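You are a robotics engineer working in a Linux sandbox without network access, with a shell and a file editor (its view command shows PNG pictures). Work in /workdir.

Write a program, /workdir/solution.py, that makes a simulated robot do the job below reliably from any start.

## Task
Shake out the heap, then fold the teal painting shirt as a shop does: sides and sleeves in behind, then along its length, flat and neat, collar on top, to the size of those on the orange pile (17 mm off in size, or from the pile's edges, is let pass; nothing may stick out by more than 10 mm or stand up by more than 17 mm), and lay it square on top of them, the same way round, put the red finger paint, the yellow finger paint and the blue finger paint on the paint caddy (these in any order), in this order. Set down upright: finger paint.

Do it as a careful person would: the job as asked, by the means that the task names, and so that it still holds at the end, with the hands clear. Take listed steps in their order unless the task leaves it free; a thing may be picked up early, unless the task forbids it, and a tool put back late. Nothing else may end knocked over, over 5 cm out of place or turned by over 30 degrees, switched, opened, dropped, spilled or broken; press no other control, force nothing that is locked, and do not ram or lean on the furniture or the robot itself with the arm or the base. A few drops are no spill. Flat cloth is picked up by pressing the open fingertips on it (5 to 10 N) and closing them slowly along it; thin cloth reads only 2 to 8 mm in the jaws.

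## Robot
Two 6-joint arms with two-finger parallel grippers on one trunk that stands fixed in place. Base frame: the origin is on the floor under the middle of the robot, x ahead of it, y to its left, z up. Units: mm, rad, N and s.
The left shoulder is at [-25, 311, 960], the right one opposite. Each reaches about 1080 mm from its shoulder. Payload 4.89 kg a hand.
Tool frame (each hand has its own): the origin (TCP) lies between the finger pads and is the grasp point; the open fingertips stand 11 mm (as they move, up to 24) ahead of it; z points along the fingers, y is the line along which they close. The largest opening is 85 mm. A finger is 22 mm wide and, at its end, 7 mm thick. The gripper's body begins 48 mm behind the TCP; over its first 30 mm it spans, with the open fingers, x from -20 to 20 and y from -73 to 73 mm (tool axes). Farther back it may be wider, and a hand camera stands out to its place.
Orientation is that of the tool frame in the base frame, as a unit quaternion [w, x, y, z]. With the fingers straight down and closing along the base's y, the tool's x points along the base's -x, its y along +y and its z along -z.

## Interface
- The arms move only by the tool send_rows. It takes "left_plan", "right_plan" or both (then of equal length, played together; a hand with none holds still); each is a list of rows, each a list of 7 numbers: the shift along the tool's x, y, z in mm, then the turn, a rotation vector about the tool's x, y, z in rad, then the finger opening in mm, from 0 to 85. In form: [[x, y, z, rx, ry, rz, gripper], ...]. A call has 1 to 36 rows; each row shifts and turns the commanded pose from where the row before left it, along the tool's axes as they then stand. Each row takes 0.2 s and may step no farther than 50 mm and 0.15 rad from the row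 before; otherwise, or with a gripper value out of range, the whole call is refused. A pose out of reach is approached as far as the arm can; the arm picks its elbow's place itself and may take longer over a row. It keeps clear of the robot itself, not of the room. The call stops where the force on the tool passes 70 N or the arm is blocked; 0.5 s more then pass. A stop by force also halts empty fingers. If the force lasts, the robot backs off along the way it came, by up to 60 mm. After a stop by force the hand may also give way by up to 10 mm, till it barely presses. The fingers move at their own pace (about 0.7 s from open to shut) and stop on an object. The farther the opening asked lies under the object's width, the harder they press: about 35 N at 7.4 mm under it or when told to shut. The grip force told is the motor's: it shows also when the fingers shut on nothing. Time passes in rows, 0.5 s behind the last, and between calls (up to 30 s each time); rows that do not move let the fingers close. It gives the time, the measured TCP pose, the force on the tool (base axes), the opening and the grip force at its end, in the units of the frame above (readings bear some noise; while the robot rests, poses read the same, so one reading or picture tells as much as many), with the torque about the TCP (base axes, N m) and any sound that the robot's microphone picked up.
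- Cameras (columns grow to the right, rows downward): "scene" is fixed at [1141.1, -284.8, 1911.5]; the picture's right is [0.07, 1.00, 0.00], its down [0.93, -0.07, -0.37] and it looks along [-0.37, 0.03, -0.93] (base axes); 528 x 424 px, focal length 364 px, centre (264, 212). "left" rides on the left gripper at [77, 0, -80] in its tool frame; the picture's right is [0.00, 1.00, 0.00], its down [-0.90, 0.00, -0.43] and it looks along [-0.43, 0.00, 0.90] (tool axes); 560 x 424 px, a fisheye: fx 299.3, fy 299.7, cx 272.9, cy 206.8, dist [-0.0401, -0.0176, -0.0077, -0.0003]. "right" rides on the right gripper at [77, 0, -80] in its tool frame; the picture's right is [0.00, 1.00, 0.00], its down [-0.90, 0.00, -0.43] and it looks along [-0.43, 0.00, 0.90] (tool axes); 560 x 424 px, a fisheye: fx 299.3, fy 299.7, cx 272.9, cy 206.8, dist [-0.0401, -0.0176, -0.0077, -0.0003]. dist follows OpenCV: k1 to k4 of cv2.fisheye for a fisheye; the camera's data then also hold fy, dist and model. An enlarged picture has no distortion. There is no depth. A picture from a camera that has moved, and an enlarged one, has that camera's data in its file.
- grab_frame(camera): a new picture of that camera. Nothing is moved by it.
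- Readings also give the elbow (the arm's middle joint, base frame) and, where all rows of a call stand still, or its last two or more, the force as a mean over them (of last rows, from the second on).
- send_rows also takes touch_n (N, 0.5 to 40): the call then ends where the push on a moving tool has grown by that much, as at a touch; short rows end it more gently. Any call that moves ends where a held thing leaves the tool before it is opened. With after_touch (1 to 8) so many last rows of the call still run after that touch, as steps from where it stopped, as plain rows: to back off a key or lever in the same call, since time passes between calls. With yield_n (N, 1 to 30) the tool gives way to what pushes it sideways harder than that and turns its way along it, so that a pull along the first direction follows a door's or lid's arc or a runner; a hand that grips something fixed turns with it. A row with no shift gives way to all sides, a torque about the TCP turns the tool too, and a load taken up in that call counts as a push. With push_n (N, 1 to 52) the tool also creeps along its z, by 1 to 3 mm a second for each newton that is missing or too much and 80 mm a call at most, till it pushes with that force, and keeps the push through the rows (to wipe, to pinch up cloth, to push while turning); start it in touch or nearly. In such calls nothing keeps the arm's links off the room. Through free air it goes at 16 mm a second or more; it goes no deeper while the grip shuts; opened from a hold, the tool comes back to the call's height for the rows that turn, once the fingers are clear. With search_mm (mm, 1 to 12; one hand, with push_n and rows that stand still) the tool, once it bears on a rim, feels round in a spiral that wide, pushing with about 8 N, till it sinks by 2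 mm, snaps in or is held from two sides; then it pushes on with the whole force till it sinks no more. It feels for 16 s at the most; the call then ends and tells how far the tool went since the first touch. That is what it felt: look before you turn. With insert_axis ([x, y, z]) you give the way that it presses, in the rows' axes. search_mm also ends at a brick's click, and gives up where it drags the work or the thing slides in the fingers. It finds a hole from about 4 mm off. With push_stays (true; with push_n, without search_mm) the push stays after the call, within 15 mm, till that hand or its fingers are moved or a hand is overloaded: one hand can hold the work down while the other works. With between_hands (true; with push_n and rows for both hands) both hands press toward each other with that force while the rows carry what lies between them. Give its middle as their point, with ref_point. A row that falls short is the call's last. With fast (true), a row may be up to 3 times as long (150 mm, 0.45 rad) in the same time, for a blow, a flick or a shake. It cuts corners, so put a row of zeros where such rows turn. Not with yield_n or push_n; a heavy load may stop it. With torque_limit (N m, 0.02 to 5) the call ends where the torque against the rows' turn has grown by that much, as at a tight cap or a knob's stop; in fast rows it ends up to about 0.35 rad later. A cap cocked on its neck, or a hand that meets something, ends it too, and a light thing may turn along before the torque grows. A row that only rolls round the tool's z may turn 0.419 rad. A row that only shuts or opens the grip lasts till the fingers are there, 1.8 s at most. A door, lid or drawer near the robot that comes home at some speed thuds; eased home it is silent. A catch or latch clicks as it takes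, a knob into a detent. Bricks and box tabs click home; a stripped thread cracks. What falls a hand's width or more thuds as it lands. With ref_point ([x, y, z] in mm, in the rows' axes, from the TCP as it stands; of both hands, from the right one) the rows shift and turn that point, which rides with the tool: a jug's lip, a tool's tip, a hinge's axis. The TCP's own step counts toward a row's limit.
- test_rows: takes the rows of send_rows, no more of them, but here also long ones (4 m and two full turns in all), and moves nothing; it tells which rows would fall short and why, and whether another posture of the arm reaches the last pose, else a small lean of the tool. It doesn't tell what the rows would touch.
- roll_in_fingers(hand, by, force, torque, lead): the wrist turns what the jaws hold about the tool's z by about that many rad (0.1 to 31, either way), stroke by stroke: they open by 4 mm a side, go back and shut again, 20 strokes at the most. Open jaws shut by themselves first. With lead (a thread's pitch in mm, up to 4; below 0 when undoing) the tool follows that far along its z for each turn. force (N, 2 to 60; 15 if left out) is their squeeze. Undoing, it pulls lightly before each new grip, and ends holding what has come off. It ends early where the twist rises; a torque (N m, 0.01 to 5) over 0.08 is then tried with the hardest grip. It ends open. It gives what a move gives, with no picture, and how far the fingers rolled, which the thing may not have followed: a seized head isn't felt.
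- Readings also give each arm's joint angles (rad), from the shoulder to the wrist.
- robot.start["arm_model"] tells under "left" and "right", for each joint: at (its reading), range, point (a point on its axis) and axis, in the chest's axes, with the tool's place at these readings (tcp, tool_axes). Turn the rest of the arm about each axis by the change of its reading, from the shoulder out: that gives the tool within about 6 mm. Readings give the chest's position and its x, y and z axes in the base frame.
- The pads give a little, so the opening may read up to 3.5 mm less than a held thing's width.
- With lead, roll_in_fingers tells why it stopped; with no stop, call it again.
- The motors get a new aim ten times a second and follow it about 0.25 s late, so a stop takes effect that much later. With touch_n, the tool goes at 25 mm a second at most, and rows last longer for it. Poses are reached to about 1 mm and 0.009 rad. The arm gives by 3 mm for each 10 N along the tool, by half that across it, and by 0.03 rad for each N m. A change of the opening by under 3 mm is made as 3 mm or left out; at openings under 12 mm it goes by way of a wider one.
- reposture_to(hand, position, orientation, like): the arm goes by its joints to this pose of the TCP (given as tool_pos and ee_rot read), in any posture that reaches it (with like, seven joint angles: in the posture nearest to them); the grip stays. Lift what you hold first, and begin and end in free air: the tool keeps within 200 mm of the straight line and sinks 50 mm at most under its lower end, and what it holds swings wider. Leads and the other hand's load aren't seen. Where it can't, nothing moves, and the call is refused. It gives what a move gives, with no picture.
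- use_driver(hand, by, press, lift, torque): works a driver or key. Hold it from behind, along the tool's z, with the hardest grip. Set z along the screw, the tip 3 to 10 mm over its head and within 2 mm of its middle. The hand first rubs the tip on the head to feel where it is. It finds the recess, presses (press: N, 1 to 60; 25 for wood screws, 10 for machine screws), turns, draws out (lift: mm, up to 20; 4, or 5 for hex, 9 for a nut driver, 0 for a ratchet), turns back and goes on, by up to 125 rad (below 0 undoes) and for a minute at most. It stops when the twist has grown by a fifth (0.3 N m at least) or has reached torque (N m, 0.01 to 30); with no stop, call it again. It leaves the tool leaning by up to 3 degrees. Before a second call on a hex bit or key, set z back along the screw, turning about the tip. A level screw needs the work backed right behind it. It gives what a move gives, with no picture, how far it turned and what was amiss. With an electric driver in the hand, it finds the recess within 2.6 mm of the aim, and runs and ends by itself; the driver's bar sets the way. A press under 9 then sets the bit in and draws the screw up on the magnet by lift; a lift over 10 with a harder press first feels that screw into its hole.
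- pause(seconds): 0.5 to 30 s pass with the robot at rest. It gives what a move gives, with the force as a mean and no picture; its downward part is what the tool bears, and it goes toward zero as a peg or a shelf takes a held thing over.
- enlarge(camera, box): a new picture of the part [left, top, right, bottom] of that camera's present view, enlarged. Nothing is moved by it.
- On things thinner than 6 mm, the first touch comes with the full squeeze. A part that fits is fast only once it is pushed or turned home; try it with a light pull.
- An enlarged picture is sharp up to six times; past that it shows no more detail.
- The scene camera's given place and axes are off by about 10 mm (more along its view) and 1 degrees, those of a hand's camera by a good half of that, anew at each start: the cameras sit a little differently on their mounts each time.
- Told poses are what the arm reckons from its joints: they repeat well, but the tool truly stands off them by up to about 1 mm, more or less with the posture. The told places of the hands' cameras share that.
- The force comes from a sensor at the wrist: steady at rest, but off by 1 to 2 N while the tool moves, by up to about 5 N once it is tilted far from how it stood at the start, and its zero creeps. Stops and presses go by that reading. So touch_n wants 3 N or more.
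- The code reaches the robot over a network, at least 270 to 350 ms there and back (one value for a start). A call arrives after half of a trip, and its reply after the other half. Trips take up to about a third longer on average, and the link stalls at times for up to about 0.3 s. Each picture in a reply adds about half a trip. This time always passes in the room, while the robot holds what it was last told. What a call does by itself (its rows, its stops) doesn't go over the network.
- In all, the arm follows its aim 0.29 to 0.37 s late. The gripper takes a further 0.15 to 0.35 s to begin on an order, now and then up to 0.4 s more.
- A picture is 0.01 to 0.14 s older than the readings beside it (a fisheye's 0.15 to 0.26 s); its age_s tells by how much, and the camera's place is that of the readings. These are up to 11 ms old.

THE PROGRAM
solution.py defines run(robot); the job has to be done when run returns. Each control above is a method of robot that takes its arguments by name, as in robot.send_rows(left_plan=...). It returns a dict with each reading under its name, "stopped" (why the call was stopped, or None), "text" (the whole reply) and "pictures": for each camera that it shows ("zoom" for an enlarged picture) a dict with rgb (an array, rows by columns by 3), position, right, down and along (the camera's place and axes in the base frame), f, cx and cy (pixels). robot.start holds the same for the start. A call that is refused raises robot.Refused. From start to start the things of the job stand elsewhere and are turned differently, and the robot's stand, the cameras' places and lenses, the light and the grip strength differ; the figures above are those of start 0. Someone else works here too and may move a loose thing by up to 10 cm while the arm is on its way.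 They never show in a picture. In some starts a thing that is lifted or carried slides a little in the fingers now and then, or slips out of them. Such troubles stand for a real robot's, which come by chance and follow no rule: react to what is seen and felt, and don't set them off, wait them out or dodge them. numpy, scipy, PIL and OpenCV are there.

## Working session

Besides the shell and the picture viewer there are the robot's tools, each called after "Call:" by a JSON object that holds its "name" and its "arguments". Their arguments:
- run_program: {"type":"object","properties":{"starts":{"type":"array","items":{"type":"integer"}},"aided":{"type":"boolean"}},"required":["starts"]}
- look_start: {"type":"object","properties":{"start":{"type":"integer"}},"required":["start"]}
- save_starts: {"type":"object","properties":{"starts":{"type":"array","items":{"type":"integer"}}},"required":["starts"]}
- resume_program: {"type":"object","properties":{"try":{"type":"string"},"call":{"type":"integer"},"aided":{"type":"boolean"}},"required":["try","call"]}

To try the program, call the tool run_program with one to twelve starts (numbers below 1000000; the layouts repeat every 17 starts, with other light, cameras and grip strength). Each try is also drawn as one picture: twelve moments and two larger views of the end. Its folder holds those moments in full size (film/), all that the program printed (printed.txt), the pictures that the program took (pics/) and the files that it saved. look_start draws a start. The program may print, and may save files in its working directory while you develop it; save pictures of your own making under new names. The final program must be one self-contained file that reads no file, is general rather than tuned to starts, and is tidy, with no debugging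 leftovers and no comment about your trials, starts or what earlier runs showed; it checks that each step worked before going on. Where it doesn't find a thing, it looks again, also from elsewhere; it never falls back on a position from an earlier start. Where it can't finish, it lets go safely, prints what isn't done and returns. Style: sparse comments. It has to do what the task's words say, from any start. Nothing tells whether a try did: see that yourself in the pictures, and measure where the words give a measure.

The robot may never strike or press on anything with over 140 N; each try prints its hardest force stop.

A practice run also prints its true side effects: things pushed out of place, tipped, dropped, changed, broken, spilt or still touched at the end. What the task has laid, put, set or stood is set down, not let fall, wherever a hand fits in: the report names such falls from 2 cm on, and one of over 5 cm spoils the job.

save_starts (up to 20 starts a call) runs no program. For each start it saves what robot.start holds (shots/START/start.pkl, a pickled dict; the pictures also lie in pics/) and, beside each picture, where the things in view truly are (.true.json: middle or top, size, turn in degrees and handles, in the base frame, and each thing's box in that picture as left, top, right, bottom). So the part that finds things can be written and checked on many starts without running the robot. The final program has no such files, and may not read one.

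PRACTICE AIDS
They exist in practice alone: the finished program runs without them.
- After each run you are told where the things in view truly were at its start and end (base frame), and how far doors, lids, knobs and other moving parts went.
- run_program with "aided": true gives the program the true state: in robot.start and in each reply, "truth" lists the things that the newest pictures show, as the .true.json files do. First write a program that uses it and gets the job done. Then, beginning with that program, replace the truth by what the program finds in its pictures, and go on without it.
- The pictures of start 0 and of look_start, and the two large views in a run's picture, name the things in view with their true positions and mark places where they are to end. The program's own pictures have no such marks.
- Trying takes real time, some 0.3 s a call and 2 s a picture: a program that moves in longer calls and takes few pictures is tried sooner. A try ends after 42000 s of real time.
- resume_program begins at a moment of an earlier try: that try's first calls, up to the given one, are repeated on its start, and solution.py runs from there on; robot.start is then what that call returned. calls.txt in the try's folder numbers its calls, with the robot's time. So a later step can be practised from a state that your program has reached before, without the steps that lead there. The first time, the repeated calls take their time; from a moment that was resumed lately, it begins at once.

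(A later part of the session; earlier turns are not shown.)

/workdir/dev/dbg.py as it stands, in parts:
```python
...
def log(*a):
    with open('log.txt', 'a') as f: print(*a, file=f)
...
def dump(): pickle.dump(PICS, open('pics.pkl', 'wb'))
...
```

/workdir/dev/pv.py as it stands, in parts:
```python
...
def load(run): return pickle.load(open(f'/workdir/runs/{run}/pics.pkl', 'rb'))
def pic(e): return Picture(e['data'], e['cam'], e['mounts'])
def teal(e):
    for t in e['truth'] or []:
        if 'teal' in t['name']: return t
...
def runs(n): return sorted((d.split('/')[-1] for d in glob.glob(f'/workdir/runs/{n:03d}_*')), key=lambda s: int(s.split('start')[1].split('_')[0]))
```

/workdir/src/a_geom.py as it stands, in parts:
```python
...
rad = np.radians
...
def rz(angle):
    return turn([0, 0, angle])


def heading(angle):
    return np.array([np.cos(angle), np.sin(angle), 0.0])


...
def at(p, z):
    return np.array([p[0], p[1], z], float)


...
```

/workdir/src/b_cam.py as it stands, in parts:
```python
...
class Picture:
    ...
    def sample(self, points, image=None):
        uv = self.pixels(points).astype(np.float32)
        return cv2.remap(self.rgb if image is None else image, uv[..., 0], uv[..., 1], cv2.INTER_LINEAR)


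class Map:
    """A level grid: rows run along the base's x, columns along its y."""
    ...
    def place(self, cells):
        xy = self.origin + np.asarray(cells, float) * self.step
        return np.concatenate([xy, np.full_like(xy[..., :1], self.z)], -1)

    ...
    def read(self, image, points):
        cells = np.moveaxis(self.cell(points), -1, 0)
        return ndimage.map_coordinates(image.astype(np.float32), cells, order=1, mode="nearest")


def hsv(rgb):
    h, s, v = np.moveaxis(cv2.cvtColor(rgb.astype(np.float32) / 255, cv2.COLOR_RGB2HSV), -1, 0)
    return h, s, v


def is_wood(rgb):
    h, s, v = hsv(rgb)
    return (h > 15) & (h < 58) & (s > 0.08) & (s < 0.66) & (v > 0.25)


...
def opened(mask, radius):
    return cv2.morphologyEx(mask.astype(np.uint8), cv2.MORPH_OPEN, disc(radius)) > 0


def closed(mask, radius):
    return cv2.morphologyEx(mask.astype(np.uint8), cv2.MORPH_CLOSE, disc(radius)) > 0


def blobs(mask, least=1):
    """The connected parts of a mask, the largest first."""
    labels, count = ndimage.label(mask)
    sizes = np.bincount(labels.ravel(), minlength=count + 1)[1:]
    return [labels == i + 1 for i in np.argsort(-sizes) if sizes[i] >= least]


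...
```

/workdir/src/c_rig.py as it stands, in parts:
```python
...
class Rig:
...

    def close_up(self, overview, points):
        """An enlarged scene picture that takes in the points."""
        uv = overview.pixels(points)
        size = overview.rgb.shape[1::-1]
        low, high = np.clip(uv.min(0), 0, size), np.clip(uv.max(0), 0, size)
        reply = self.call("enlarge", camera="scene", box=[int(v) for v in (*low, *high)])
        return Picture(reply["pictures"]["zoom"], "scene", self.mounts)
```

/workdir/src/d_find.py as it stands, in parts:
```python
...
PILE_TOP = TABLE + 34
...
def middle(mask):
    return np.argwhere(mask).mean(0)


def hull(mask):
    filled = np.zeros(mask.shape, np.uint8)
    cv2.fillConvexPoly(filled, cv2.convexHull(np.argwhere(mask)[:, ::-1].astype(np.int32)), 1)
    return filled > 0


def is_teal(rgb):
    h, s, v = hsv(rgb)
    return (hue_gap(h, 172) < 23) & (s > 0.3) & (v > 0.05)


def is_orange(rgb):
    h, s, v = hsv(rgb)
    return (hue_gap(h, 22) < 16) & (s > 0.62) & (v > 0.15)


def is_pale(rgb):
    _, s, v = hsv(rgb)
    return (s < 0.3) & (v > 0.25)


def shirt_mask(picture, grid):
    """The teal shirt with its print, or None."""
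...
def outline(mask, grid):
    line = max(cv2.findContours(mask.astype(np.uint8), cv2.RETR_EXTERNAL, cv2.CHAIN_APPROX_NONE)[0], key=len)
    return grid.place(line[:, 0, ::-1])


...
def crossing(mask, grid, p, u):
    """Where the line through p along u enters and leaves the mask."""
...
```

Call:
{"name": "run_program", "arguments": {"starts": [255,256,257,259,263,264,265,266,267,268,269,270], "aided": true}}

```text
start 255: the program ran to its end; ended at 206 s after 76 calls; force stops 0; side effects: none; picture: runs/033_start255/film.png
truly, at the start (base frame, mm): teal painting shirt middle [737.0, 237.0, 772.0], its own corners (two of the hem, then the upper outer ends) [[652.0, 223.0, 742.0], [729.0, 241.0, 741.0], [783.0, 137.0, 741.0], [681.0, 311.0, 741.0]], the middle of its top edge [826.0, 207.0, 742.0], 21% lying open; finger paint middle [767.0, -667.0, 772.0], turned -73.0 degrees; paint caddy middle [957.0, -681.0, 761.0], turned 20.0 degrees; finger paint middle [787.0, -749.0, 772.0], turned -73.0 degrees; finger paint middle [666.0, -760.0, 769.0], turned -111.0 degrees
truly, at the end (base frame, mm): teal painting shirt middle [887.0, -37.0, 797.0], its own corners (two of the hem, then the upper outer ends) [[978.0, 44.0, 811.0], [968.0, -65.0, 805.0], [945.0, -35.0, 796.0], [925.0, -72.0, 804.0]], the middle of its top edge [989.0, -24.0, 798.0], 27% lying open; finger paint middle [767.0, -667.0, 772.0], turned -73.0 degrees; paint caddy middle [957.0, -681.0, 761.0], turned 20.0 degrees; finger paint middle [787.0, -749.0, 772.0], turned -73.0 degrees; finger paint middle [666.0, -760.0, 769.0], turned -111.0 degrees; folded painting shirt middle [891.0, -38.0, 771.0], turned -90.0 degrees; folded painting shirt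 middle [902.0, -47.0, 750.0], turned -93.0 degrees; paint board middle [817.0, -695.0, 743.0], turned -73.0 degrees

start 256: the program ran to its end; ended at 215 s after 79 calls; force stops 0; side effects: none; picture: runs/033_start256/film.png
truly, at the start (base frame, mm): teal painting shirt middle [866.0, 495.0, 772.0], its own corners (two of the hem, then the upper outer ends) [[781.0, 479.0, 742.0], [858.0, 499.0, 741.0], [914.0, 396.0, 741.0], [809.0, 568.0, 741.0]], the middle of its top edge [956.0, 467.0, 742.0], 20% lying open; finger paint middle [833.0, -443.0, 772.0], turned -97.0 degrees; paint caddy middle [1002.0, -512.0, 761.0], turned -17.0 degrees; finger paint middle [825.0, -535.0, 772.0], turned -80.0 degrees; finger paint middle [757.0, -474.0, 772.0], turned -97.0 degrees
truly, at the end (base frame, mm): teal painting shirt middle [919.0, 197.0, 798.0], its own corners (two of the hem, then the upper outer ends) [[988.0, 237.0, 804.0], [1006.0, 174.0, 798.0], [966.0, 238.0, 801.0], [985.0, 162.0, 804.0]], the middle of its top edge [1018.0, 186.0, 784.0], 26% lying open; finger paint middle [833.0, -443.0, 772.0], turned -97.0 degrees; paint caddy middle [1002.0, -512.0, 761.0], turned -17.0 degrees; finger paint middle [825.0, -535.0, 772.0], turned -80.0 degrees; finger paint middle [757.0, -474.0, 772.0], turned -97.0 degrees; folded painting shirt middle [926.0, 199.0, 771.0], turned -89.0 degrees; folded painting shirt middle [936.0, 191.0, 750.0], turned -92.0 degrees; paint board middle [868.0, -489.0, 743.0], turned -97.0 degrees

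start 257: the program ran to its end; ended at 202 s after 77 calls; force stops 0; side effects: none; picture: runs/033_start257/film.png
truly, at the start (base frame, mm): teal painting shirt middle [747.0, 443.0, 772.0], its own corners (two of the hem, then the upper outer ends) [[660.0, 436.0, 742.0], [739.0, 448.0, 741.0], [785.0, 340.0, 741.0], [697.0, 522.0, 741.0]], the middle of its top edge [833.0, 407.0, 742.0], 21% lying open; finger paint middle [770.0, -502.0, 772.0], turned -99.0 degrees; paint caddy middle [947.0, -587.0, 761.0], turned -26.0 degrees; finger paint middle [768.0, -584.0, 772.0], turned 72.0 degrees; finger paint middle [692.0, -531.0, 772.0], turned -99.0 degrees; paint board middle [803.0, -550.0, 743.0], turned -99.0 degrees
truly, at the end (base frame, mm): teal painting shirt middle [903.0, 173.0, 796.0], its own corners (two of the hem, then the upper outer ends) [[982.0, 236.0, 800.0], [988.0, 159.0, 806.0], [949.0, 219.0, 799.0], [951.0, 137.0, 797.0]], the middle of its top edge [1004.0, 163.0, 787.0], 27% lying open; finger paint middle [770.0, -502.0, 772.0], turned -99.0 degrees; paint caddy middle [947.0, -587.0, 761.0], turned -26.0 degrees; finger paint middle [768.0, -584.0, 772.0], turned 72.0 degrees; finger paint middle [692.0, -531.0, 772.0], turned -99.0 degrees; folded painting shirt middle [907.0, 173.0, 771.0], turned -84.0 degrees; folded painting shirt middle [921.0, 169.0, 750.0], turned -87.0 degrees; paint board middle [803.0, -550.0, 743.0], turned -99.0 degrees

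start 259: the program ran to its end; ended at 218 s after 82 calls; force stops 0; side effects: none; picture: runs/033_start259/film.png
truly, at the start (base frame, mm): teal painting shirt middle [735.0, 435.0, 772.0], its own corners (two of the hem, then the upper outer ends) [[650.0, 420.0, 742.0], [727.0, 438.0, 741.0], [783.0, 335.0, 741.0], [678.0, 509.0, 741.0]], the middle of its top edge [824.0, 406.0, 742.0], 21% lying open; finger paint middle [741.0, -501.0, 772.0], turned -84.0 degrees; paint caddy middle [944.0, -533.0, 760.0], turned 70.0 degrees; finger paint middle [744.0, -585.0, 772.0], turned -84.0 degrees; finger paint middle [673.0, -548.0, 772.0], turned -84.0 degrees; paint board middle [785.0, -539.0, 743.0], turned -84.0 degrees
truly, at the end (base frame, mm): teal painting shirt middle [918.0, 176.0, 799.0], its own corners (two of the hem, then the upper outer ends) [[996.0, 229.0, 794.0], [1015.0, 165.0, 790.0], [948.0, 200.0, 793.0], [963.0, 134.0, 801.0]], the middle of its top edge [1006.0, 195.0, 783.0], 25% lying open; finger paint middle [741.0, -501.0, 772.0], turned -84.0 degrees; paint caddy middle [944.0, -533.0, 760.0], turned 70.0 degrees; finger paint middle [744.0, -585.0, 772.0], turned -84.0 degrees; finger paint middle [673.0, -548.0, 772.0], turned -84.0 degrees; folded painting shirt middle [924.0, 181.0, 771.0], turned -81.0 degrees; folded painting shirt middle [938.0, 180.0, 750.0], turned -84.0 degrees; paint board middle [785.0, -539.0, 743.0], turned -84.0 degrees

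start 263: the program ran to its end; ended at 207 s after 77 calls; force stops 0; side effects: none; picture: runs/033_start263/film.png
truly, at the start (base frame, mm): teal painting shirt middle [802.0, 238.0, 772.0], its own corners (two of the hem, then the upper outer ends) [[716.0, 232.0, 742.0], [794.0, 243.0, 741.0], [839.0, 135.0, 741.0], [753.0, 318.0, 741.0]], the middle of its top edge [888.0, 201.0, 742.0], 21% lying open; finger paint middle [736.0, -733.0, 772.0], turned -7.0 degrees; paint caddy middle [873.0, -754.0, 761.0], turned -126.0 degrees; finger paint middle [725.0, -792.0, 772.0], turned -92.0 degrees; finger paint middle [649.0, -728.0, 772.0], turned 156.0 degrees; folded painting shirt middle [872.0, -14.0, 771.0], turned -101.0 degrees; folded painting shirt middle [880.0, -27.0, 750.0], turned -104.0 degrees
truly, at the end (base frame, mm): teal painting shirt middle [866.0, -11.0, 796.0], its own corners (two of the hem, then the upper outer ends) [[962.0, 54.0, 807.0], [950.0, -69.0, 793.0], [916.0, 2.0, 796.0], [893.0, -80.0, 798.0]], the middle of its top edge [968.0, -27.0, 786.0], 27% lying open; finger paint middle [736.0, -733.0, 772.0], turned -7.0 degrees; paint caddy middle [873.0, -754.0, 761.0], turned -126.0 degrees; finger paint middle [725.0, -792.0, 772.0], turned -92.0 degrees; finger paint middle [649.0, -728.0, 772.0], turned 156.0 degrees; folded painting shirt middle [870.0, -13.0, 771.0], turned -102.0 degrees; folded painting shirt middle [879.0, -26.0, 750.0], turned -104.0 degrees; paint board middle [771.0, -752.0, 743.0], turned -92.0 degrees

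start 264: the program ran to its end; ended at 219 s after 77 calls; force stops 0; side effects: none; picture: runs/033_start264/film.png
truly, at the start (base frame, mm): teal painting shirt middle [815.0, 247.0, 772.0], its own corners (two of the hem, then the upper outer ends) [[731.0, 228.0, 742.0], [807.0, 250.0, 741.0], [868.0, 149.0, 741.0], [755.0, 318.0, 741.0]], the middle of its top edge [906.0, 222.0, 742.0], 20% lying open; finger paint middle [768.0, -658.0, 772.0], turned -9.0 degrees; paint caddy middle [871.0, -707.0, 761.0], turned -87.0 degrees; finger paint middle [748.0, -755.0, 772.0], turned -87.0 degrees; finger paint middle [679.0, -714.0, 772.0], turned -87.0 degrees
truly, at the end (base frame, mm): teal painting shirt middle [914.0, -16.0, 796.0], its own corners (two of the hem, then the upper outer ends) [[1013.0, 17.0, 809.0], [979.0, -80.0, 795.0], [982.0, -20.0, 790.0], [937.0, -79.0, 811.0]], the middle of its top edge [1019.0, -33.0, 788.0], 27% lying open; finger paint middle [768.0, -658.0, 772.0], turned -9.0 degrees; paint caddy middle [871.0, -707.0, 761.0], turned -87.0 degrees; finger paint middle [748.0, -755.0, 772.0], turned -87.0 degrees; finger paint middle [679.0, -714.0, 772.0], turned -87.0 degrees; folded painting shirt middle [912.0, -20.0, 771.0], turned -110.0 degrees; folded painting shirt middle [917.0, -28.0, 750.0], turned -113.0 degrees; paint board middle [791.0, -711.0, 743.0], turned -87.0 degrees

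start 265: the program ran to its end; ended at 213 s after 79 calls; force stops 0; side effects: none; picture: runs/033_start265/film.png
truly, at the start (base frame, mm): teal painting shirt middle [850.0, 389.0, 772.0], its own corners (two of the hem, then the upper outer ends) [[765.0, 371.0, 742.0], [841.0, 392.0, 741.0], [901.0, 291.0, 741.0], [790.0, 461.0, 741.0]], the middle of its top edge [940.0, 363.0, 742.0], 21% lying open; finger paint middle [819.0, -537.0, 772.0], turned -110.0 degrees; paint caddy middle [911.0, -600.0, 761.0], turned -121.0 degrees; finger paint middle [786.0, -614.0, 772.0], turned -110.0 degrees; finger paint middle [699.0, -552.0, 772.0], turned 154.0 degrees
truly, at the end (base frame, mm): teal painting shirt middle [889.0, 130.0, 800.0], its own corners (two of the hem, then the upper outer ends) [[975.0, 153.0, 802.0], [960.0, 90.0, 807.0], [950.0, 153.0, 801.0], [933.0, 92.0, 814.0]], the middle of its top edge [990.0, 116.0, 796.0], 25% lying open; finger paint middle [819.0, -537.0, 772.0], turned -110.0 degrees; paint caddy middle [911.0, -600.0, 761.0], turned -121.0 degrees; finger paint middle [786.0, -614.0, 772.0], turned -110.0 degrees; finger paint middle [699.0, -552.0, 772.0], turned 154.0 degrees; folded painting shirt middle [896.0, 124.0, 771.0], turned -101.0 degrees; folded painting shirt middle [905.0, 110.0, 750.0], turned -103.0 degrees; paint board middle [843.0, -590.0, 743.0], turned -110.0 degrees

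start 266: the program ran to its end; ended at 206 s after 76 calls; force stops 0; side effects: none; picture: runs/033_start266/film.png
truly, at the start (base frame, mm): teal painting shirt middle [817.0, 239.0, 772.0], its own corners (two of the hem, then the upper outer ends) [[734.0, 215.0, 742.0], [808.0, 242.0, 741.0], [875.0, 145.0, 741.0], [752.0, 306.0, 741.0]], the middle of its top edge [909.0, 220.0, 742.0], 20% lying open; finger paint middle [752.0, -688.0, 772.0], turned -82.0 degrees; paint caddy middle [954.0, -719.0, 761.0], turned -12.0 degrees; finger paint middle [780.0, -766.0, 772.0], turned 47.0 degrees; finger paint middle [606.0, -757.0, 760.0], turned -91.0 degrees; folded painting shirt middle [837.0, -50.0, 771.0], turned -105.0 degrees; folded painting shirt middle [844.0, -62.0, 750.0], turned -107.0 degrees
truly, at the end (base frame, mm): teal painting shirt middle [828.0, -47.0, 798.0], its own corners (two of the hem, then the upper outer ends) [[933.0, -17.0, 812.0], [903.0, -101.0, 795.0], [897.0, -50.0, 804.0], [848.0, -107.0, 817.0]], the middle of its top edge [926.0, -65.0, 795.0], 26% lying open; finger paint middle [752.0, -688.0, 772.0], turned -82.0 degrees; paint caddy middle [954.0, -719.0, 761.0], turned -12.0 degrees; finger paint middle [780.0, -766.0, 772.0], turned 47.0 degrees; finger paint middle [606.0, -757.0, 760.0], turned -91.0 degrees; folded painting shirt middle [832.0, -49.0, 771.0], turned -105.0 degrees; folded painting shirt middle [842.0, -60.0, 750.0], turned -108.0 degrees; paint board middle [798.0, -724.0, 743.0], turned -82.0 degrees

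start 267: the program ran to its end; ended at 22 s after 16 calls; force stops 0; side effects: none; picture: runs/033_start267/film.png
truly, at the start (base frame, mm): teal painting shirt middle [799.0, 245.0, 772.0], its own corners (two of the hem, then the upper outer ends) [[714.0, 229.0, 742.0], [791.0, 249.0, 741.0], [847.0, 146.0, 741.0], [742.0, 318.0, 741.0]], the middle of its top edge [889.0, 217.0, 742.0], 21% lying open; finger paint middle [727.0, -703.0, 772.0], turned -71.0 degrees; paint caddy middle [907.0, -658.0, 761.0], turned -124.0 degrees; finger paint middle [742.0, -774.0, 772.0], turned 54.0 degrees; finger paint middle [672.0, -764.0, 772.0], turned -71.0 degrees
truly, at the end (base frame, mm): teal painting shirt middle [799.0, 245.0, 772.0], its own corners (two of the hem, then the upper outer ends) [[714.0, 229.0, 742.0], [791.0, 249.0, 741.0], [847.0, 146.0, 741.0], [742.0, 318.0, 741.0]], the middle of its top edge [889.0, 217.0, 742.0], 21% lying open; finger paint middle [727.0, -703.0, 772.0], turned -71.0 degrees; paint caddy middle [907.0, -658.0, 761.0], turned -124.0 degrees; finger paint middle [742.0, -774.0, 772.0], turned 54.0 degrees; finger paint middle [672.0, -764.0, 772.0], turned -71.0 degrees; paint board middle [778.0, -729.0, 743.0], turned -71.0 degrees; folded painting shirt middle [866.0, -46.0, 771.0], turned -85.0 degrees; folded painting shirt middle [880.0, -50.0, 750.0], turned -88.0 degrees

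start 268: the program ran to its end; ended at 220 s after 82 calls; force stops 0; side effects: none; picture: runs/033_start268/film.png
truly, at the start (base frame, mm): teal painting shirt middle [854.0, 490.0, 772.0], its own corners (two of the hem, then the upper outer ends) [[768.0, 479.0, 742.0], [846.0, 494.0, 741.0], [897.0, 388.0, 741.0], [801.0, 566.0, 741.0]], the middle of its top edge [942.0, 457.0, 742.0], 20% lying open; finger paint middle [808.0, -417.0, 772.0], turned -67.0 degrees; paint caddy middle [1007.0, -501.0, 759.0], turned 119.0 degrees; finger paint middle [836.0, -497.0, 772.0], turned -67.0 degrees; finger paint middle [758.0, -482.0, 772.0], turned -67.0 degrees; folded painting shirt middle [883.0, 233.0, 771.0], turned -85.0 degrees; folded painting shirt middle [897.0, 229.0, 750.0], turned -87.0 degrees
truly, at the end (base frame, mm): teal painting shirt middle [875.0, 222.0, 798.0], its own corners (two of the hem, then the upper outer ends) [[954.0, 275.0, 795.0], [971.0, 192.0, 801.0], [914.0, 240.0, 803.0], [941.0, 193.0, 808.0]], the middle of its top edge [980.0, 213.0, 799.0], 26% lying open; finger paint middle [808.0, -417.0, 772.0], turned -67.0 degrees; paint caddy middle [1007.0, -501.0, 759.0], turned 119.0 degrees; finger paint middle [836.0, -497.0, 772.0], turned -67.0 degrees; finger paint middle [758.0, -482.0, 772.0], turned -67.0 degrees; folded painting shirt middle [883.0, 233.0, 771.0], turned -85.0 degrees; folded painting shirt middle [897.0, 229.0, 750.0], turned -87.0 degrees; paint board middle [861.0, -441.0, 743.0], turned -67.0 degrees

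start 269: the program ran to its end; ended at 204 s after 76 calls; force stops 0; side effects: none; picture: runs/033_start269/film.png
truly, at the start (base frame, mm): teal painting shirt middle [787.0, 341.0, 772.0], its own corners (two of the hem, then the upper outer ends) [[703.0, 322.0, 742.0], [779.0, 344.0, 741.0], [839.0, 243.0, 741.0], [728.0, 412.0, 741.0]], the middle of its top edge [878.0, 316.0, 742.0], 21% lying open; finger paint middle [757.0, -604.0, 772.0], turned 29.0 degrees; paint caddy middle [925.0, -622.0, 761.0], turned -106.0 degrees; finger paint middle [756.0, -699.0, 772.0], turned -81.0 degrees; finger paint middle [683.0, -666.0, 772.0], turned -81.0 degrees; folded painting shirt middle [886.0, 71.0, 771.0], turned -104.0 degrees; folded painting shirt middle [893.0, 60.0, 750.0], turned -107.0 degrees
truly, at the end (base frame, mm): teal painting shirt middle [881.0, 74.0, 798.0], its own corners (two of the hem, then the upper outer ends) [[968.0, 93.0, 815.0], [963.0, 33.0, 803.0], [928.0, 70.0, 799.0], [899.0, 33.0, 799.0]], the middle of its top edge [978.0, 51.0, 793.0], 24% lying open; finger paint middle [757.0, -604.0, 772.0], turned 29.0 degrees; paint caddy middle [925.0, -622.0, 761.0], turned -106.0 degrees; finger paint middle [756.0, -699.0, 772.0], turned -81.0 degrees; finger paint middle [683.0, -666.0, 772.0], turned -81.0 degrees; folded painting shirt middle [885.0, 71.0, 771.0], turned -104.0 degrees; folded painting shirt middle [893.0, 60.0, 750.0], turned -107.0 degrees; paint board middle [794.0, -650.0, 743.0], turned -81.0 degrees

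start 270: the program ran to its end; ended at 200 s after 77 calls; force stops 0; side effects: none; picture: runs/033_start270/film.png
truly, at the start (base frame, mm): teal painting shirt middle [824.0, 398.0, 772.0], its own corners (two of the hem, then the upper outer ends) [[738.0, 386.0, 742.0], [816.0, 403.0, 741.0], [869.0, 298.0, 741.0], [769.0, 474.0, 741.0]], the middle of its top edge [913.0, 368.0, 742.0], 21% lying open; finger paint middle [788.0, -582.0, 772.0], turned -61.0 degrees; paint caddy middle [913.0, -561.0, 761.0], turned -61.0 degrees; finger paint middle [819.0, -640.0, 772.0], turned -115.0 degrees; finger paint middle [744.0, -651.0, 772.0], turned -61.0 degrees; paint board middle [843.0, -599.0, 743.0], turned -61.0 degrees
truly, at the end (base frame, mm): teal painting shirt middle [922.0, 107.0, 797.0], its own corners (two of the hem, then the upper outer ends) [[1001.0, 140.0, 800.0], [1023.0, 84.0, 790.0], [944.0, 154.0, 798.0], [955.0, 64.0, 795.0]], the middle of its top edge [1029.0, 101.0, 798.0], 24% lying open; finger paint middle [788.0, -582.0, 772.0], turned -61.0 degrees; paint caddy middle [913.0, -561.0, 761.0], turned -61.0 degrees; finger paint middle [819.0, -640.0, 772.0], turned -115.0 degrees; finger paint middle [744.0, -651.0, 772.0], turned -61.0 degrees; folded painting shirt middle [927.0, 112.0, 771.0], turned -91.0 degrees; folded painting shirt middle [937.0, 103.0, 750.0], turned -93.0 degrees; paint board middle [843.0, -599.0, 743.0], turned -61.0 degrees
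```

```bash
cd /workdir && tail -5 runs/033_start267/log.txt; python3 dev/fc.py 33; python3 dev/an.py 33 - 1.0 | sed 's/.*| x/x/' ; grep -h "SHORT\|TROUBLE" runs/033_*/log.txt | cut -c1-150
```

```text
4 send r3 t=5.0 |l[641,154,1002]F[-1,0,1]o85.2|r[673,-380,966]F[-1,-1,0]o85.2
7 send r3 t=9.5 |l[693,113,1122]F[0,-1,0]o85.2|r[731,-356,1083]F[0,0,0]o85.2
10 send r3 t=14.1 |l[675,150,1014]F[-2,-1,0]o85.2|r[701,-372,977]F[0,0,0]o85.2
13 send r5 t=20.4 |l[492,-1,960]F[-1,0,0]o85.2|r[522,-611,961]F[0,0,0]o85.2
TROUBLE the orange pile was not found
255 0 56 0  w 173 169 W 217 fl 44 L/R 21 22 tips 95 38 37 o 5.6/4.8 5.2/4.4 az -1 -1 tilt 35 35 ah 104 0.5
256 1 76 0.12  w 170 166 W 193 fl 23 L/R 4 19 tips 116 85 76 o 6.7/6.7 6.1/5.1 az 1 1 tilt 25 30 ah 64 1.1
257 2 56 0  w 168 170 W 194 fl 26 L/R 11 14 tips 113 74 82 o 5.5/6.0 5.3/4.4 az 1 1 tilt 35 35 ah 84 1.1
259 4 56 0.08  w 178 170 W 188 fl 10 L/R -6 12 tips 92 75 68 o 6.3/5.9 5.0/4.3 az 0 0 tilt 35 35 ah 52 1.1
263 8 56 0.08  w 167 166 W 198 fl 31 L/R 8 17 tips 111 73 85 o 5.5/4.8 5.2/4.3 az 2 2 tilt 35 35 ah 104 0.5
264 9 56 0  w 161 167 W 192 fl 31 L/R 26 6 tips 104 71 71 o 6.3/6.0 4.8/4.5 az -1 -1 tilt 35 35 ah 104 1.1
265 10 76 0.12  w 168 162 W 181 fl 13 L/R 16 -5 tips 100 73 63 o 6.4/6.1 5.1/4.8 az 0 0 tilt 25 30 ah 104 0.5
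266 11 76 0.12  w 166 166 W 192 fl 26 L/R 15 10 tips 106 76 68 o 5.6/5.9 5.3/4.8 az -2 -2 tilt 25 30 ah 104 0.5
268 13 56 0  w 172 169 W 200 fl 28 L/R -3 30 tips 99 60 49 o 6.1/4.8 4.8/4.5 az 0 0 tilt 40 30 ah 76 1.1
269 14 76 0.12  w 166 166 W 177 fl 11 L/R 7 3 tips 93 48 43 o 6.4/8.0 5.2/6.4 az 0 0 tilt 25 30 ah 104 0.5
270 15 56 0.08  w 159 166 W 171 fl 12 L/R -2 11 tips 97 75 90 o 5.8/6.1 5.0/4.7 az 0 0 tilt 40 30 ah 104 1.1
x -112..112 224x217 86/-81 97/-94 107/-108 tips 37 n 14 top 824 med 812
x -114..108 222x193 82/-80 81/-93 89/-104 tips 76 n -15 top 823 med 813
x -111..112 223x194 87/-84 87/-90 95/-98 tips 82 n -20 top 817 med 810
x -113..107 220x188 85/-78 86/-92 83/-101 tips 68 n 1 top 828 med 815
x -110..112 222x198 83/-81 92/-89 91/-100 tips 85 n 7 top 826 med 808
x -107..118 225x192 92/-80 100/-82 106/-86 tips 71 n 24 top 823 med 807
x -115..100 215x181 83/-71 92/-77 100/-79 tips 63 n 10 top 828 med 813
x -112..116 228x192 89/-78 94/-85 98/-93 tips 68 n 9 top 825 med 812
267 56 0.08 TROUBLE the orange pile was not found
x -117..107 224x200 80/-81 82/-103 83/-116 tips 49 n -28 top 825 med 812
x -109..113 222x177 80/-79 84/-80 90/-86 tips 43 n 3 top 831 med 813
x -112..116 228x171 79/-82 77/-85 77/-90 tips 90 n -9 top 824 med 812
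TROUBLE the orange pile was not found
```

View /workdir/pics/st.png

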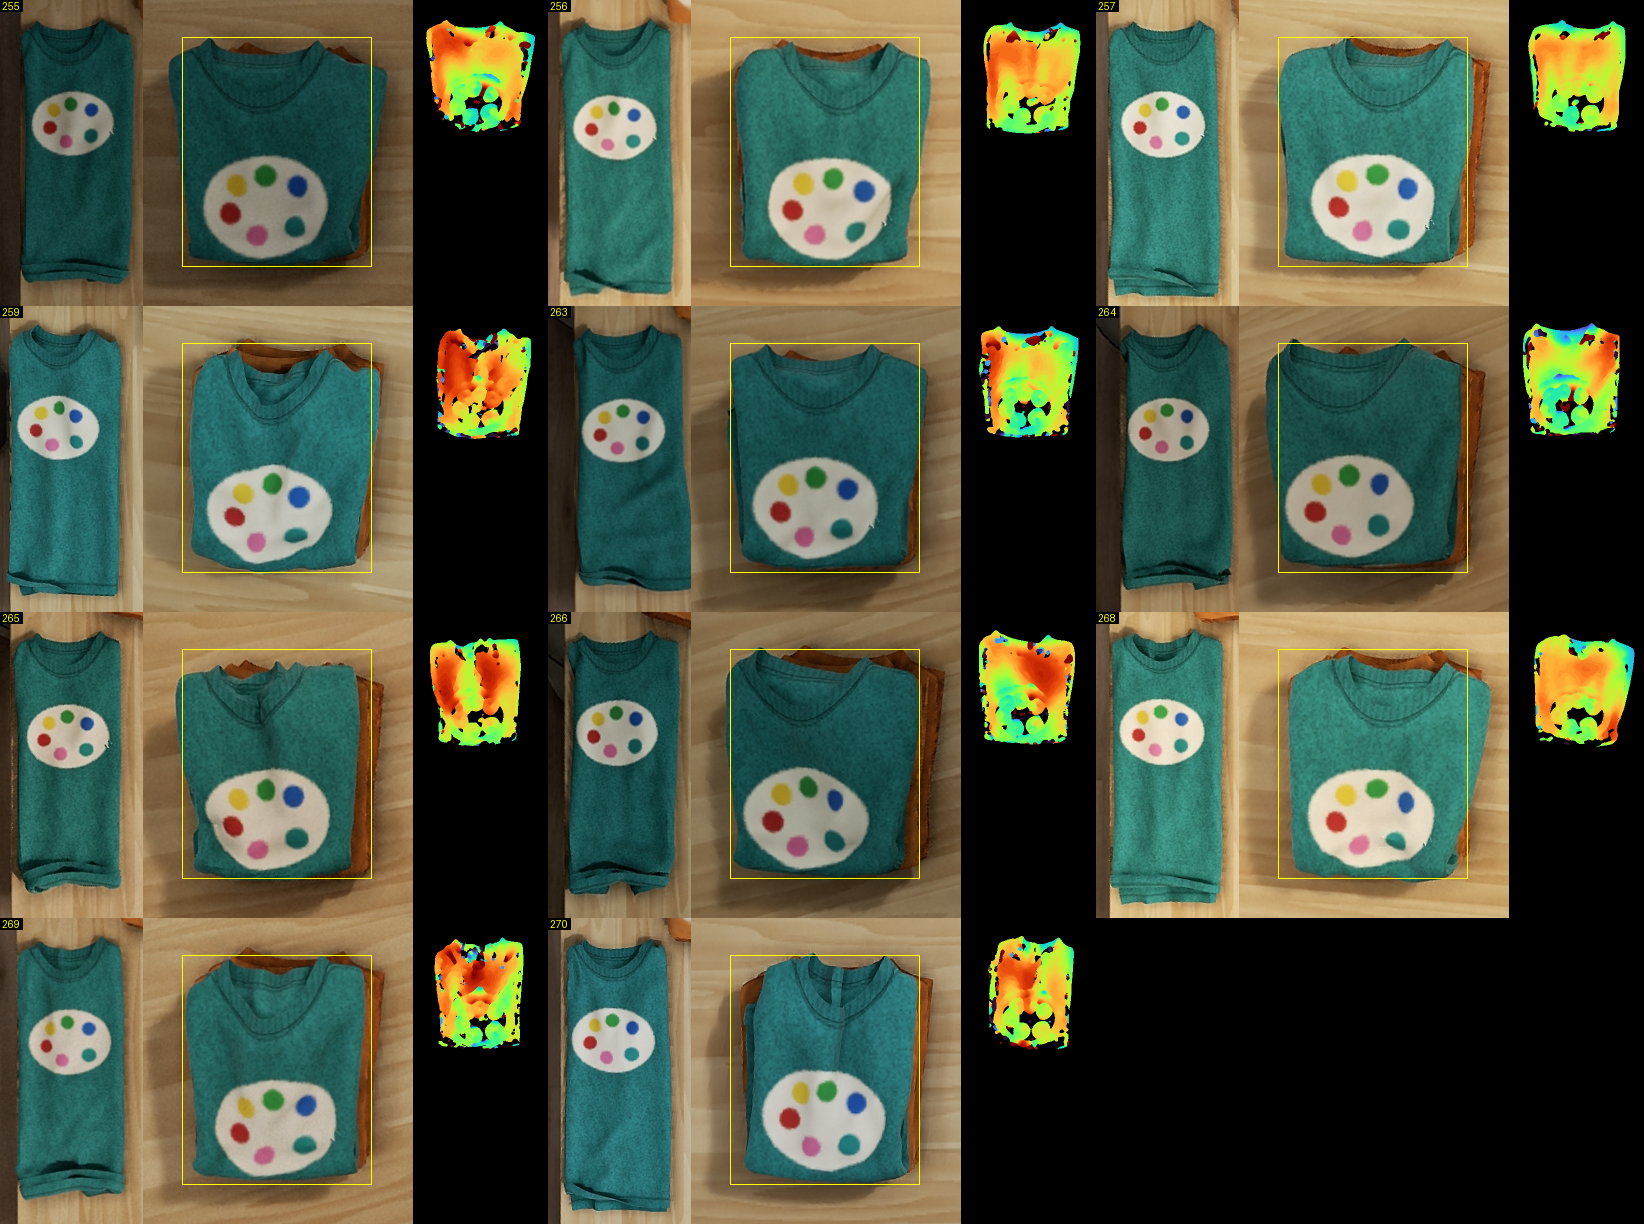

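```bash
cd /workdir; head -30 dev/hm.py | cut -c1-200; cat dev/tpile.py | cut -c1-200; python3 - <<'E'
import sys; sys.argv=['x','33']
exec(open('/workdir/dev/hm.py').read().split('ims = []')[0].split('"""', 2)[2])
E=load('033_start267'); e=[e for e in E if e['zoom']][-1]; p=pic(e); g=Map([866,-46],240,PILE_TOP); rgb=p.sample(g.points)
o=opened(is_orange(rgb),4); parts=blobs(o,8000); print([x.sum() for x in parts])
pale=is_pale(rgb)
h,s,v=hsv(rgb); print('orange', np.percentile(h[200:280,150:180],[10,50,90]), np.percentile(s[280:320,200:280],[10,50,90]), np.percentile(h[280:320,200:280],[10,50,90]))
Image.fromarray(np.concatenate([rgb, rgb*o[...,None], rgb*pale[...,None]],1)).save('/workdir/pics/a.png')
E
```

```text
"""hm.py run[,run] tag [starts]: height maps by plane sweep."""
exec(open('/workdir/dev/pv.py').read())
def heights(ps, place, zs):
    cost = []
    for z in zs:
        pts = place.copy(); pts[..., 2] = z; G = []; V = []
        for p in ps:
            rgb = p.sample(pts).astype(np.float32); g = np.log(rgb.sum(-1) + 20); g = cv2.GaussianBlur(g, (0, 0), .6) - cv2.GaussianBlur(g, (0, 0), 2.5)
            G.append(g / np.sqrt(cv2.GaussianBlur(g * g, (0, 0), 3) + 1e-5))
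        cost.append(sum(cv2.GaussianBlur(a * b, (0, 0), 3.5) for i, a in enumerate(G) for b in G[:i]) / (len(G) * (len(G) - 1) / 2))
    cost = ndimage.gaussian_filter1d(np.array(cost), 0.8, axis=0); return ndimage.median_filter(zs[cost.argmax(0)], 7), cost.max(0)
ims = []; tag = sys.argv[2]; sel = sys.argv[3].split(',') if len(sys.argv) > 3 else None
for r in [r for n in sys.argv[1].split(',') for r in runs(int(n))]:
    if sel and r.split('start')[1] not in sel: continue
    E = load(r); es = [e for e in E if e['tag'] == tag and e['cam'] != 'scene']
    if len(es) < 2: continue
    T = [teal(e) for e in es if teal(e)][-1]
    if tag == 'packet3d':
        P = [t for x in E for t in (x['truth'] or []) if 'folded' in t['name'] and t['centre'][2] > 765][-1]; c = at(P['centre'], 0); Rz = rz(rad([v for k, v in P.items() if 'turn' in k or 'yaw' in k]
    else: c = at(T['centre'], 0); Rz = rz(np.pi / 2); g = Map([0, 0], [240, 130], 0); lo = 740
    place = g.points @ Rz.T + c; ps = [pic(e) for e in es]; Z, q = heights(ps, place, np.arange(738, lo + 62, 1.0))
    place[..., 2] = Z; rgb = ps[0].sample(place); ok = (q > 0.3) & (Z > lo + 1)
    m = ndimage.binary_fill_holes(blobs(opened(is_teal(rgb), 2))[0]); O = outline(opened(m, 3), g)
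    col = cv2.applyColorMap(np.clip((Z - lo) * 255 / 50, 0, 255).astype(np.uint8), cv2.COLORMAP_TURBO)[..., ::-1] * (q > 0.2)[..., None]
    zz = Z[m & ok]; print(r, tag, 'top', T['top_z'], 'pct 10/50/90/99', np.percentile(zz, [10, 50, 90, 99]), f"x {O[:,0].min():.0f}..{O[:,0].max():.0f} y {O[:,1].min():.0f}..{O[:,1].max():.0f}")
    im = label(np.concatenate([rgb[::-1, ::-1], col[::-1, ::-1].astype(np.uint8)], 1), f"{r} {T['top_z']}"); d = ImageDraw.Draw(im)
    if tag == 'packet3d': d.rectangle([*px(g, np.array([114.5, 94.5])), *px(g, np.array([-114.5, -94.5]))], outline='yellow')
    for i in range(40, g.shape[0] - 20, 35):
        for j in range(45, g.shape[1] - 30, 28):
            if m[::-1, ::-1][i, j]: d.text((g.shape[1] + j - 5, i - 5), f"{Z[::-1, ::-1][i, j] - lo:.0f}", fill='black')
exec(open('dev/tcal.py').read().split("if __name__")[0])
import json
PT={17:(891,-37,-90),20:(901,-95,-97),22:(837,-130,-61),24:(901,204,-76),28:(837,-50,-105),30:(883,233,-85),31:(886,71,-104)}
ims=[];ALL={}
for s,(x,y,a) in PT.items():
    P,m=load(s); ALL[s]=m
    u=heading(rad(a+90)); v=np.cross(UP,u)
    I,J=np.meshgrid(np.arange(-140,140.),np.arange(-125,125.),indexing='ij')
    pts=np.array([x,y,781.])+I[...,None]*u+J[...,None]*v
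    col=[]
    for p in (P[2],P[8]):
        im=p.sample(pts).copy(); cv2.rectangle(im,(125-95,140-115),(125+94,140+114),(255,255,255),1); col.append(im)
    ims.append(np.vstack(col))
pickle.dump(ALL,open('dev/mounts005.pkl','wb'))
top=np.hstack(ims[:6])
row=[]
for s,c in((0,(828,-362)),(9,(831,-365)),(4,(825,-135))):
    import glob
    f=sorted(glob.glob(f'runs/004_start{s}/pics/*zoom.json'))[-1]; d=json.load(open(f)); d['rgb']=cv2.imread(f[:-4]+'png')[...,::-1]
    p=Picture(d,'scene',{'scene':np.zeros(6)}); g=Map((c[0]-30,c[1]),250,745); im=p.sample(g.points).copy()
    im[::50,::5]=255; im[::5,::50]=255; row.append(im)
cv2.imwrite('pics/a.png',np.vstack([top,np.hstack(row)])[...,::-1])
[np.int64(30386)]
orange [21.91303825 22.90908241 23.88348579] [0.81033205 0.83941591 0.87905988] [22.13114357 23.07691574 23.99999428]
```

View /workdir/pics/a.png

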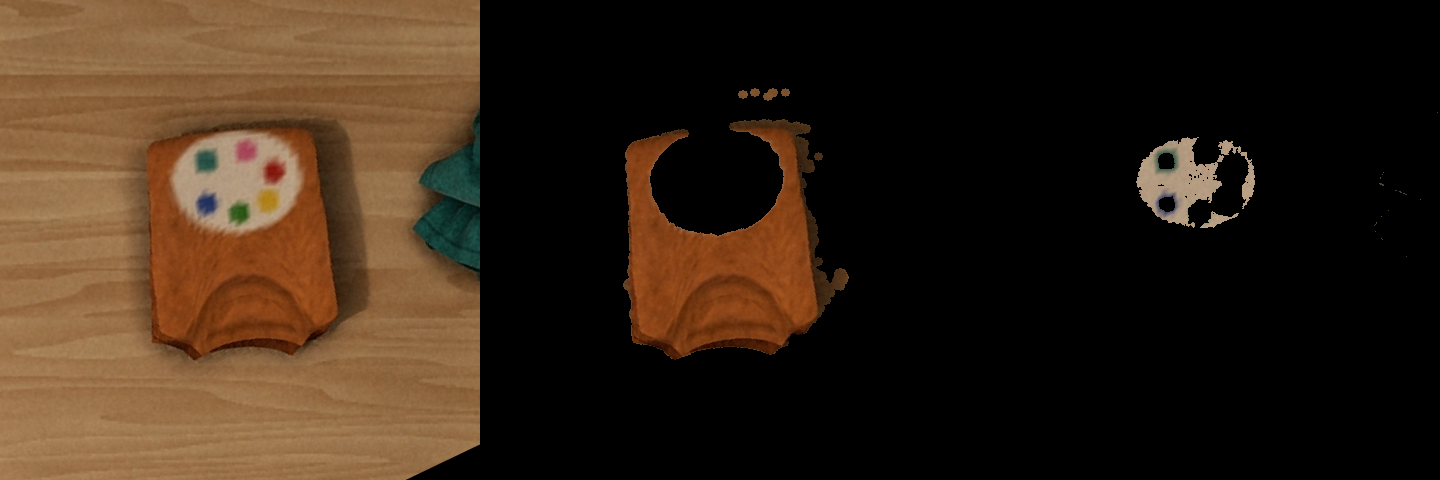

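```bash
cd /workdir && ls runs/033_start255/pics | head -5; cat dev/pv.py | cut -c1-220 | head -30; cat > dev/wb.py <<'E'
import sys, glob; sys.argv=['x','33']
exec(open('/workdir/dev/pv.py').read())
rows=[]
for n in (18,20,26,29,30,31,32,33):
  for r in runs(n):
    try: E=load(r)
    except Exception: continue
    es=[e for e in E if e['zoom'] and e['tag']=='survey']
    P=[t for x in E for t in (x['truth'] or []) if 'folded' in t['name'] and t['centre'][2] > 765]
    if len(es)<3 or not P: continue
    P=P[0]; p=pic(es[2]); Rz=rz(rad(P['yaw']+90)); c=at(P['centre'],774)
    patch=lambda x,y,h=6: np.median(p.sample(Map([x,y],h,0).points@Rz.T+c).reshape(-1,3),0)
    raw=p.data['rgb']; wood=np.median(raw[is_wood(raw)],0); o=E[0]['data']['rgb']
    hands=[np.median(e['data']['rgb'][is_wood(e['data']['rgb'])],0) for e in E if e['tag']=='survey' and e['cam']!='scene'][:2]
    rows.append((int(r.split('start')[1]),wood,patch(-58,2),patch(10,0,15),np.median(o[is_wood(o)],0),*hands))
pickle.dump(rows,open('/tmp/wb.pkl','wb'))
S=np.array([r[0] for r in rows]); W,H,O,V,A,B=[np.array([r[i] for r in rows]) for i in range(1,7)]
f=lambda X: (X/X[:,1:2])[:,[0,2]]
print(len(S))
for name,X in (('wood',f(W)),('overview',f(V)),('left',f(A)),('right',f(B)),('white',f(H)),('white/wood',f(H)/f(W)),('orange',f(O)),('orange/wood',f(O)/f(W))): print(name, np.percentile(X,[0,5,50,95,100],axis=0).T.round(2).tolist())
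print('g', np.percentile(W[:,1],[0,5,50,95,100]), np.percentile(H[:,1]/W[:,1],[0,5,50,95,100]).round(2))
for k in range(17): print(k, np.median((f(H)/f(W))[S%17==k],0).round(2), end=' ')
E
python3 dev/wb.py
```

```text
000_left.json
000_left.png
000_right.json
000_right.png
000_scene.json
"""Helpers to look at the pictures of dev runs."""
import pickle, sys, numpy as np, glob
from PIL import Image, ImageDraw
exec(''.join(open(f).read() for f in sorted(glob.glob('/workdir/src/[a-d]_*.py'))))
def load(run): return pickle.load(open(f'/workdir/runs/{run}/pics.pkl', 'rb'))
def pic(e): return Picture(e['data'], e['cam'], e['mounts'])
def teal(e):
    for t in e['truth'] or []:
        if 'teal' in t['name']: return t
def top(e, centre, half, z=744, step=1.0):
    g = Map(centre, half, z, step); return pic(e).sample(g.points)[::-1, ::-1].copy(), g
def px(g, p):
    c = g.cell(p); return (g.shape[1] - 1 - c[..., 1], g.shape[0] - 1 - c[..., 0])
def label(a, t):
    i = Image.fromarray(a) if isinstance(a, np.ndarray) else a; d = ImageDraw.Draw(i); d.rectangle([0, 0, 6 * len(t) + 4, 11], fill=0); d.text((2, 0), t, fill=(255, 255, 0)); return i
def mont(ims, cols, out, scale=1.0):
    w = max(i.width for i in ims); h = max(i.height for i in ims); M = Image.new('RGB', (w * cols, h * -(-len(ims) // cols)))
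    for k, i in enumerate(ims): M.paste(i, (k % cols * w, k // cols * h))
    M.resize((int(M.width * scale), int(M.height * scale)), Image.LANCZOS).save(out)
def runs(n): return sorted((d.split('/')[-1] for d in glob.glob(f'/workdir/runs/{n:03d}_*')), key=lambda s: int(s.split('start')[1].split('_')[0]))
96
wood [[1.07, 1.14, 1.21, 1.3, 1.35], [0.63, 0.66, 0.7, 0.75, 0.79]]
overview [[1.08, 1.12, 1.18, 1.25, 1.29], [0.71, 0.74, 0.79, 0.84, 0.86]]
left [[1.11, 1.12, 1.16, 1.19, 1.23], [0.71, 0.73, 0.77, 0.82, 0.84]]
right [[1.07, 1.09, 1.14, 1.19, 1.24], [0.71, 0.73, 0.76, 0.81, 0.83]]
white [[0.95, 1.01, 1.05, 1.12, 1.16], [0.83, 0.85, 0.9, 0.95, 0.98]]
white/wood [[0.84, 0.85, 0.87, 0.9, 0.92], [1.23, 1.25, 1.29, 1.31, 1.32]]
orange [[1.54, 1.64, 1.8, 1.96, 2.06], [0.33, 0.35, 0.4, 0.45, 0.48]]
orange/wood [[1.38, 1.43, 1.48, 1.52, 1.54], [0.51, 0.52, 0.57, 0.6, 0.61]]
g [ 94.   109.   134.5  174.25 182.  ] [1.2  1.24 1.34 1.44 1.47]
0 [0.86 1.28] 1 [0.89 1.29] 2 [0.88 1.31] 3 [0.85 1.28] 4 [0.9  1.28] 5 [0.86 1.29] 6 [0.86 1.29] 7 [0.9  1.28] 8 [0.86 1.29] 9 [0.87 1.28] 10 [0.87 1.3 ] 11 [0.85 1.28] 12 [0.86 1.3 ] 13 [0.89 1.28] 14 [0.88 1.29] 15 [0.89 1.27] 16 [0.88 1.3 ] 
```

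```bash
cd /workdir && cat > dev/sy.py <<'E'
"""sy.py runs: symmetry of the strip."""
exec(open('/workdir/dev/pv.py').read()); import re
rows = []
for r in [r for n in sys.argv[1].split(',') for r in runs(int(n))]:
    E = load(r); fs = [e for e in E if e['tag'] == 'fold_onto_pile' and e['zoom']]
    if not fs: continue
    L = open(f'/workdir/runs/{r}/log.txt').read(); F = L.split('== fold_sides')[1]
    m_ = re.search(r"'left', (\[.*?\]), 'az', (\S+), 'tilt', (\d+).*'right', (\[.*?\]), 'az', (\S+), 'tilt', (\d+)", F)
    e = fs[0]; T = teal(e); N = np.array(T['neck']); g = Map(N + [0, -200, 0], [220, 300], 746); m = shirt_mask(pic(e), g); rgb = pic(e).sample(g.points)
    P = g.place(middle(hull(blobs(opened(m & ~closed(is_teal(rgb), 1), 3))[0])))
    X = [crossing(m, g, at(N + [0, -d, 0], 746), heading(0)) for d in (35, 120, 200, 340)]
    rows.append([int(r.split('start')[1]), int(m_[3]), int(m_[2]), int(m_[6]), int(m_[5]), N[0] - X[0][0][0], X[0][1][0] - N[0], P[0] - X[1][0][0], X[1][1][0] - P[0], *[x[1][0] - x[0][0] for x in X], T['own_corners'][0][0] - X[3][0][0], X[3][1][0] - T['own_corners'][1][0], np.ptp(outline(m, g)[:, 1])])
R = np.array(sorted(rows, key=lambda r: r[1])).round().astype(int); print('start Ltilt az Rtilt az | neck near far | print near far | w35 120 200 340 | hem near far | length'); print(R)
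for s in (R[:, 1] < 25, R[:, 1] >= 25): print(R[s].mean(0).round(), R[s].std(0).round()[5:])
E
python3 dev/sy.py 32,33
```

```text
start Ltilt az Rtilt az | neck near far | print near far | w35 120 200 340 | hem near far | length
[[240   0  -4  10  -4  92  82  79  92 174 171 172 180  47  55 431]
 [242   0  -3  10  -3  90  80  82  85 170 167 166 160  48  71 414]
 [257   0   0   5   0  92  77  84  84 169 168 170 172  45  60 436]
 [259   0   1   5   1  98  80  74  99 178 173 170 175  52  61 431]
 [254   5   0   0   0  97  78  81  91 175 172 173 175  62  40 436]
 [256  10  -2   5  -2  90  81  80  87 171 167 166 168  58  61 437]
 [265  10  -5   5   0  90  78  80  83 168 163 162 159  34  69 413]
 [239  15   0   5   0  83  88  77  92 171 169 168 171  65  64 434]
 [251  15  -4   5  -4  92  75  78  87 167 165 165 159  66  54 412]
 [268  15   2  10   2  86  87  77  94 173 171 169 172  46  56 435]
 [269  25  -2   5  -2  83  81  82  85 164 167 166 168  62  53 418]
 [270  35   2  15   2  80  76  73  86 156 159 166 168  52  56 433]
 [238  40 -20   0  -5  73 104  70 104 177 174 170 175  52  65 419]
 [244  40 -15   0   0  79  81  74  82 160 156 157 157  65  77 410]
 [247  40 -18   0  -3  78  97  73  97 175 170 168 172  61  65 415]
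 [255  40 -16   0  -1  78  99  75  96 177 171 169 170  50  63 420]
 [241  45  -9   5   1  79  79  72  87 158 159 166 169  59  47 429]
 [243  45 -19   0   1  76  94  71  96 170 167 167 169  49  54 441]
 [250  45 -17   0  -2  67  94  67  93 161 160 163 159  51  74 415]
 [263  45 -11   0  -1  68 101  70  94 169 164 166 183  58  46 422]
 [249  50 -15   0  -5  75  94  71  96 169 167 165 174  57  51 428]
 [264  50 -18   0  -3  62  98  66  98 160 164 167 173  59  48 419]
 [266  50 -21   0  -1  76  95  69  97 171 166 166 167  59  54 418]]
[253.   7.  -2.   6.  -1.  91.  81.  79.  89. 172. 169. 168. 169.  52.
  59. 428.] [ 4.  4.  3.  5.  3.  3.  3.  7. 10.  8. 10.]
[254.  42. -14.   2.  -1.  75.  92.  72.  93. 167. 165. 166. 170.  56.
  58. 422.] [ 6.  9.  4.  6.  7.  5.  3.  6.  5. 10.  8.]
```

```bash
cd /workdir && cat dev/tpot.py | cut -c1-260; cat dev/tcuff.py | cut -c1-200 | head -20
```

```text
import json, time
exec(open('/workdir/dev/pv.py').read())
np.set_printoptions(precision=1, suppress=True)
for s, (raw, m) in pickle.load(open('/tmp/cal005.pkl', 'rb')).items():
    P = [Picture(d, c, m) for d, c in raw]; T = json.load(open(f'/workdir/shots/{s%17}/pics/000_scene.true.json'))['things']
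    pots = [t for t in T if t['name'] == 'finger paint']; cad = [t for t in T if 'caddy' in t['name']][0]
    for p in (P[4], P[-2], P[-1]):
        out = []; t0 = time.time()
        for c, t in zip(PAINT_HUES, pots):
            r = find_pot(p, c, Map(np.add(pots[0]['centre'], [0, -50, 0]), 260, 780, 3.0), 745)
            out.append('-' if r is None else f"{c[0]}{r[0]-t['centre']} {np.degrees(np.arccos(r[1][2])):.0f}/{t['tilt']} s{r[2]:.2f}")
        t1 = time.time(); sc, c, az = find_caddy([p], np.add(cad['centre'], [-60, 50, 0]), 200)
        print(s, p.camera[0], *out, '| caddy', (c - cad['centre'])[:2], round((np.degrees(az) - cad['yaw'] + 45) % 180 - 45), round(sc, 2), round(t1 - t0, 1), round(time.time() - t1, 1))
exec(open('/workdir/dev/pv.py').read())
n=int(sys.argv[1]); k=int(sys.argv[2])
for r in runs(n):
    s=r.split('start')[1]; es=[e for e in load(r) if e['tag']=='find_free_cuff']
    for i in range(0,len(es),k):
        ps=[pic(e) for e in es[i:i+k]]; e=es[i+1]; c=np.array(teal(e)['own_corners']); centre=e['told']['left'][0]-480*UP
        E=hanging_ends(ps,centre); yaw=azimuth(-e["told"]["left"][1][:,0]); d=E[1]-E[0]; sc=np.cos(azimuth(d)-yaw+rad(100))+d[2]/30; E=E[::-1] if sc<0 else E
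        print(s,[len(low_ends(p,centre)[0]) for p in ps],'hem',np.round(E[0]-c[0]),'cuff',np.round(E[1]-c[3]),'dz',round(E[1,2]-E[0,2]),round(abs(sc),2))
```

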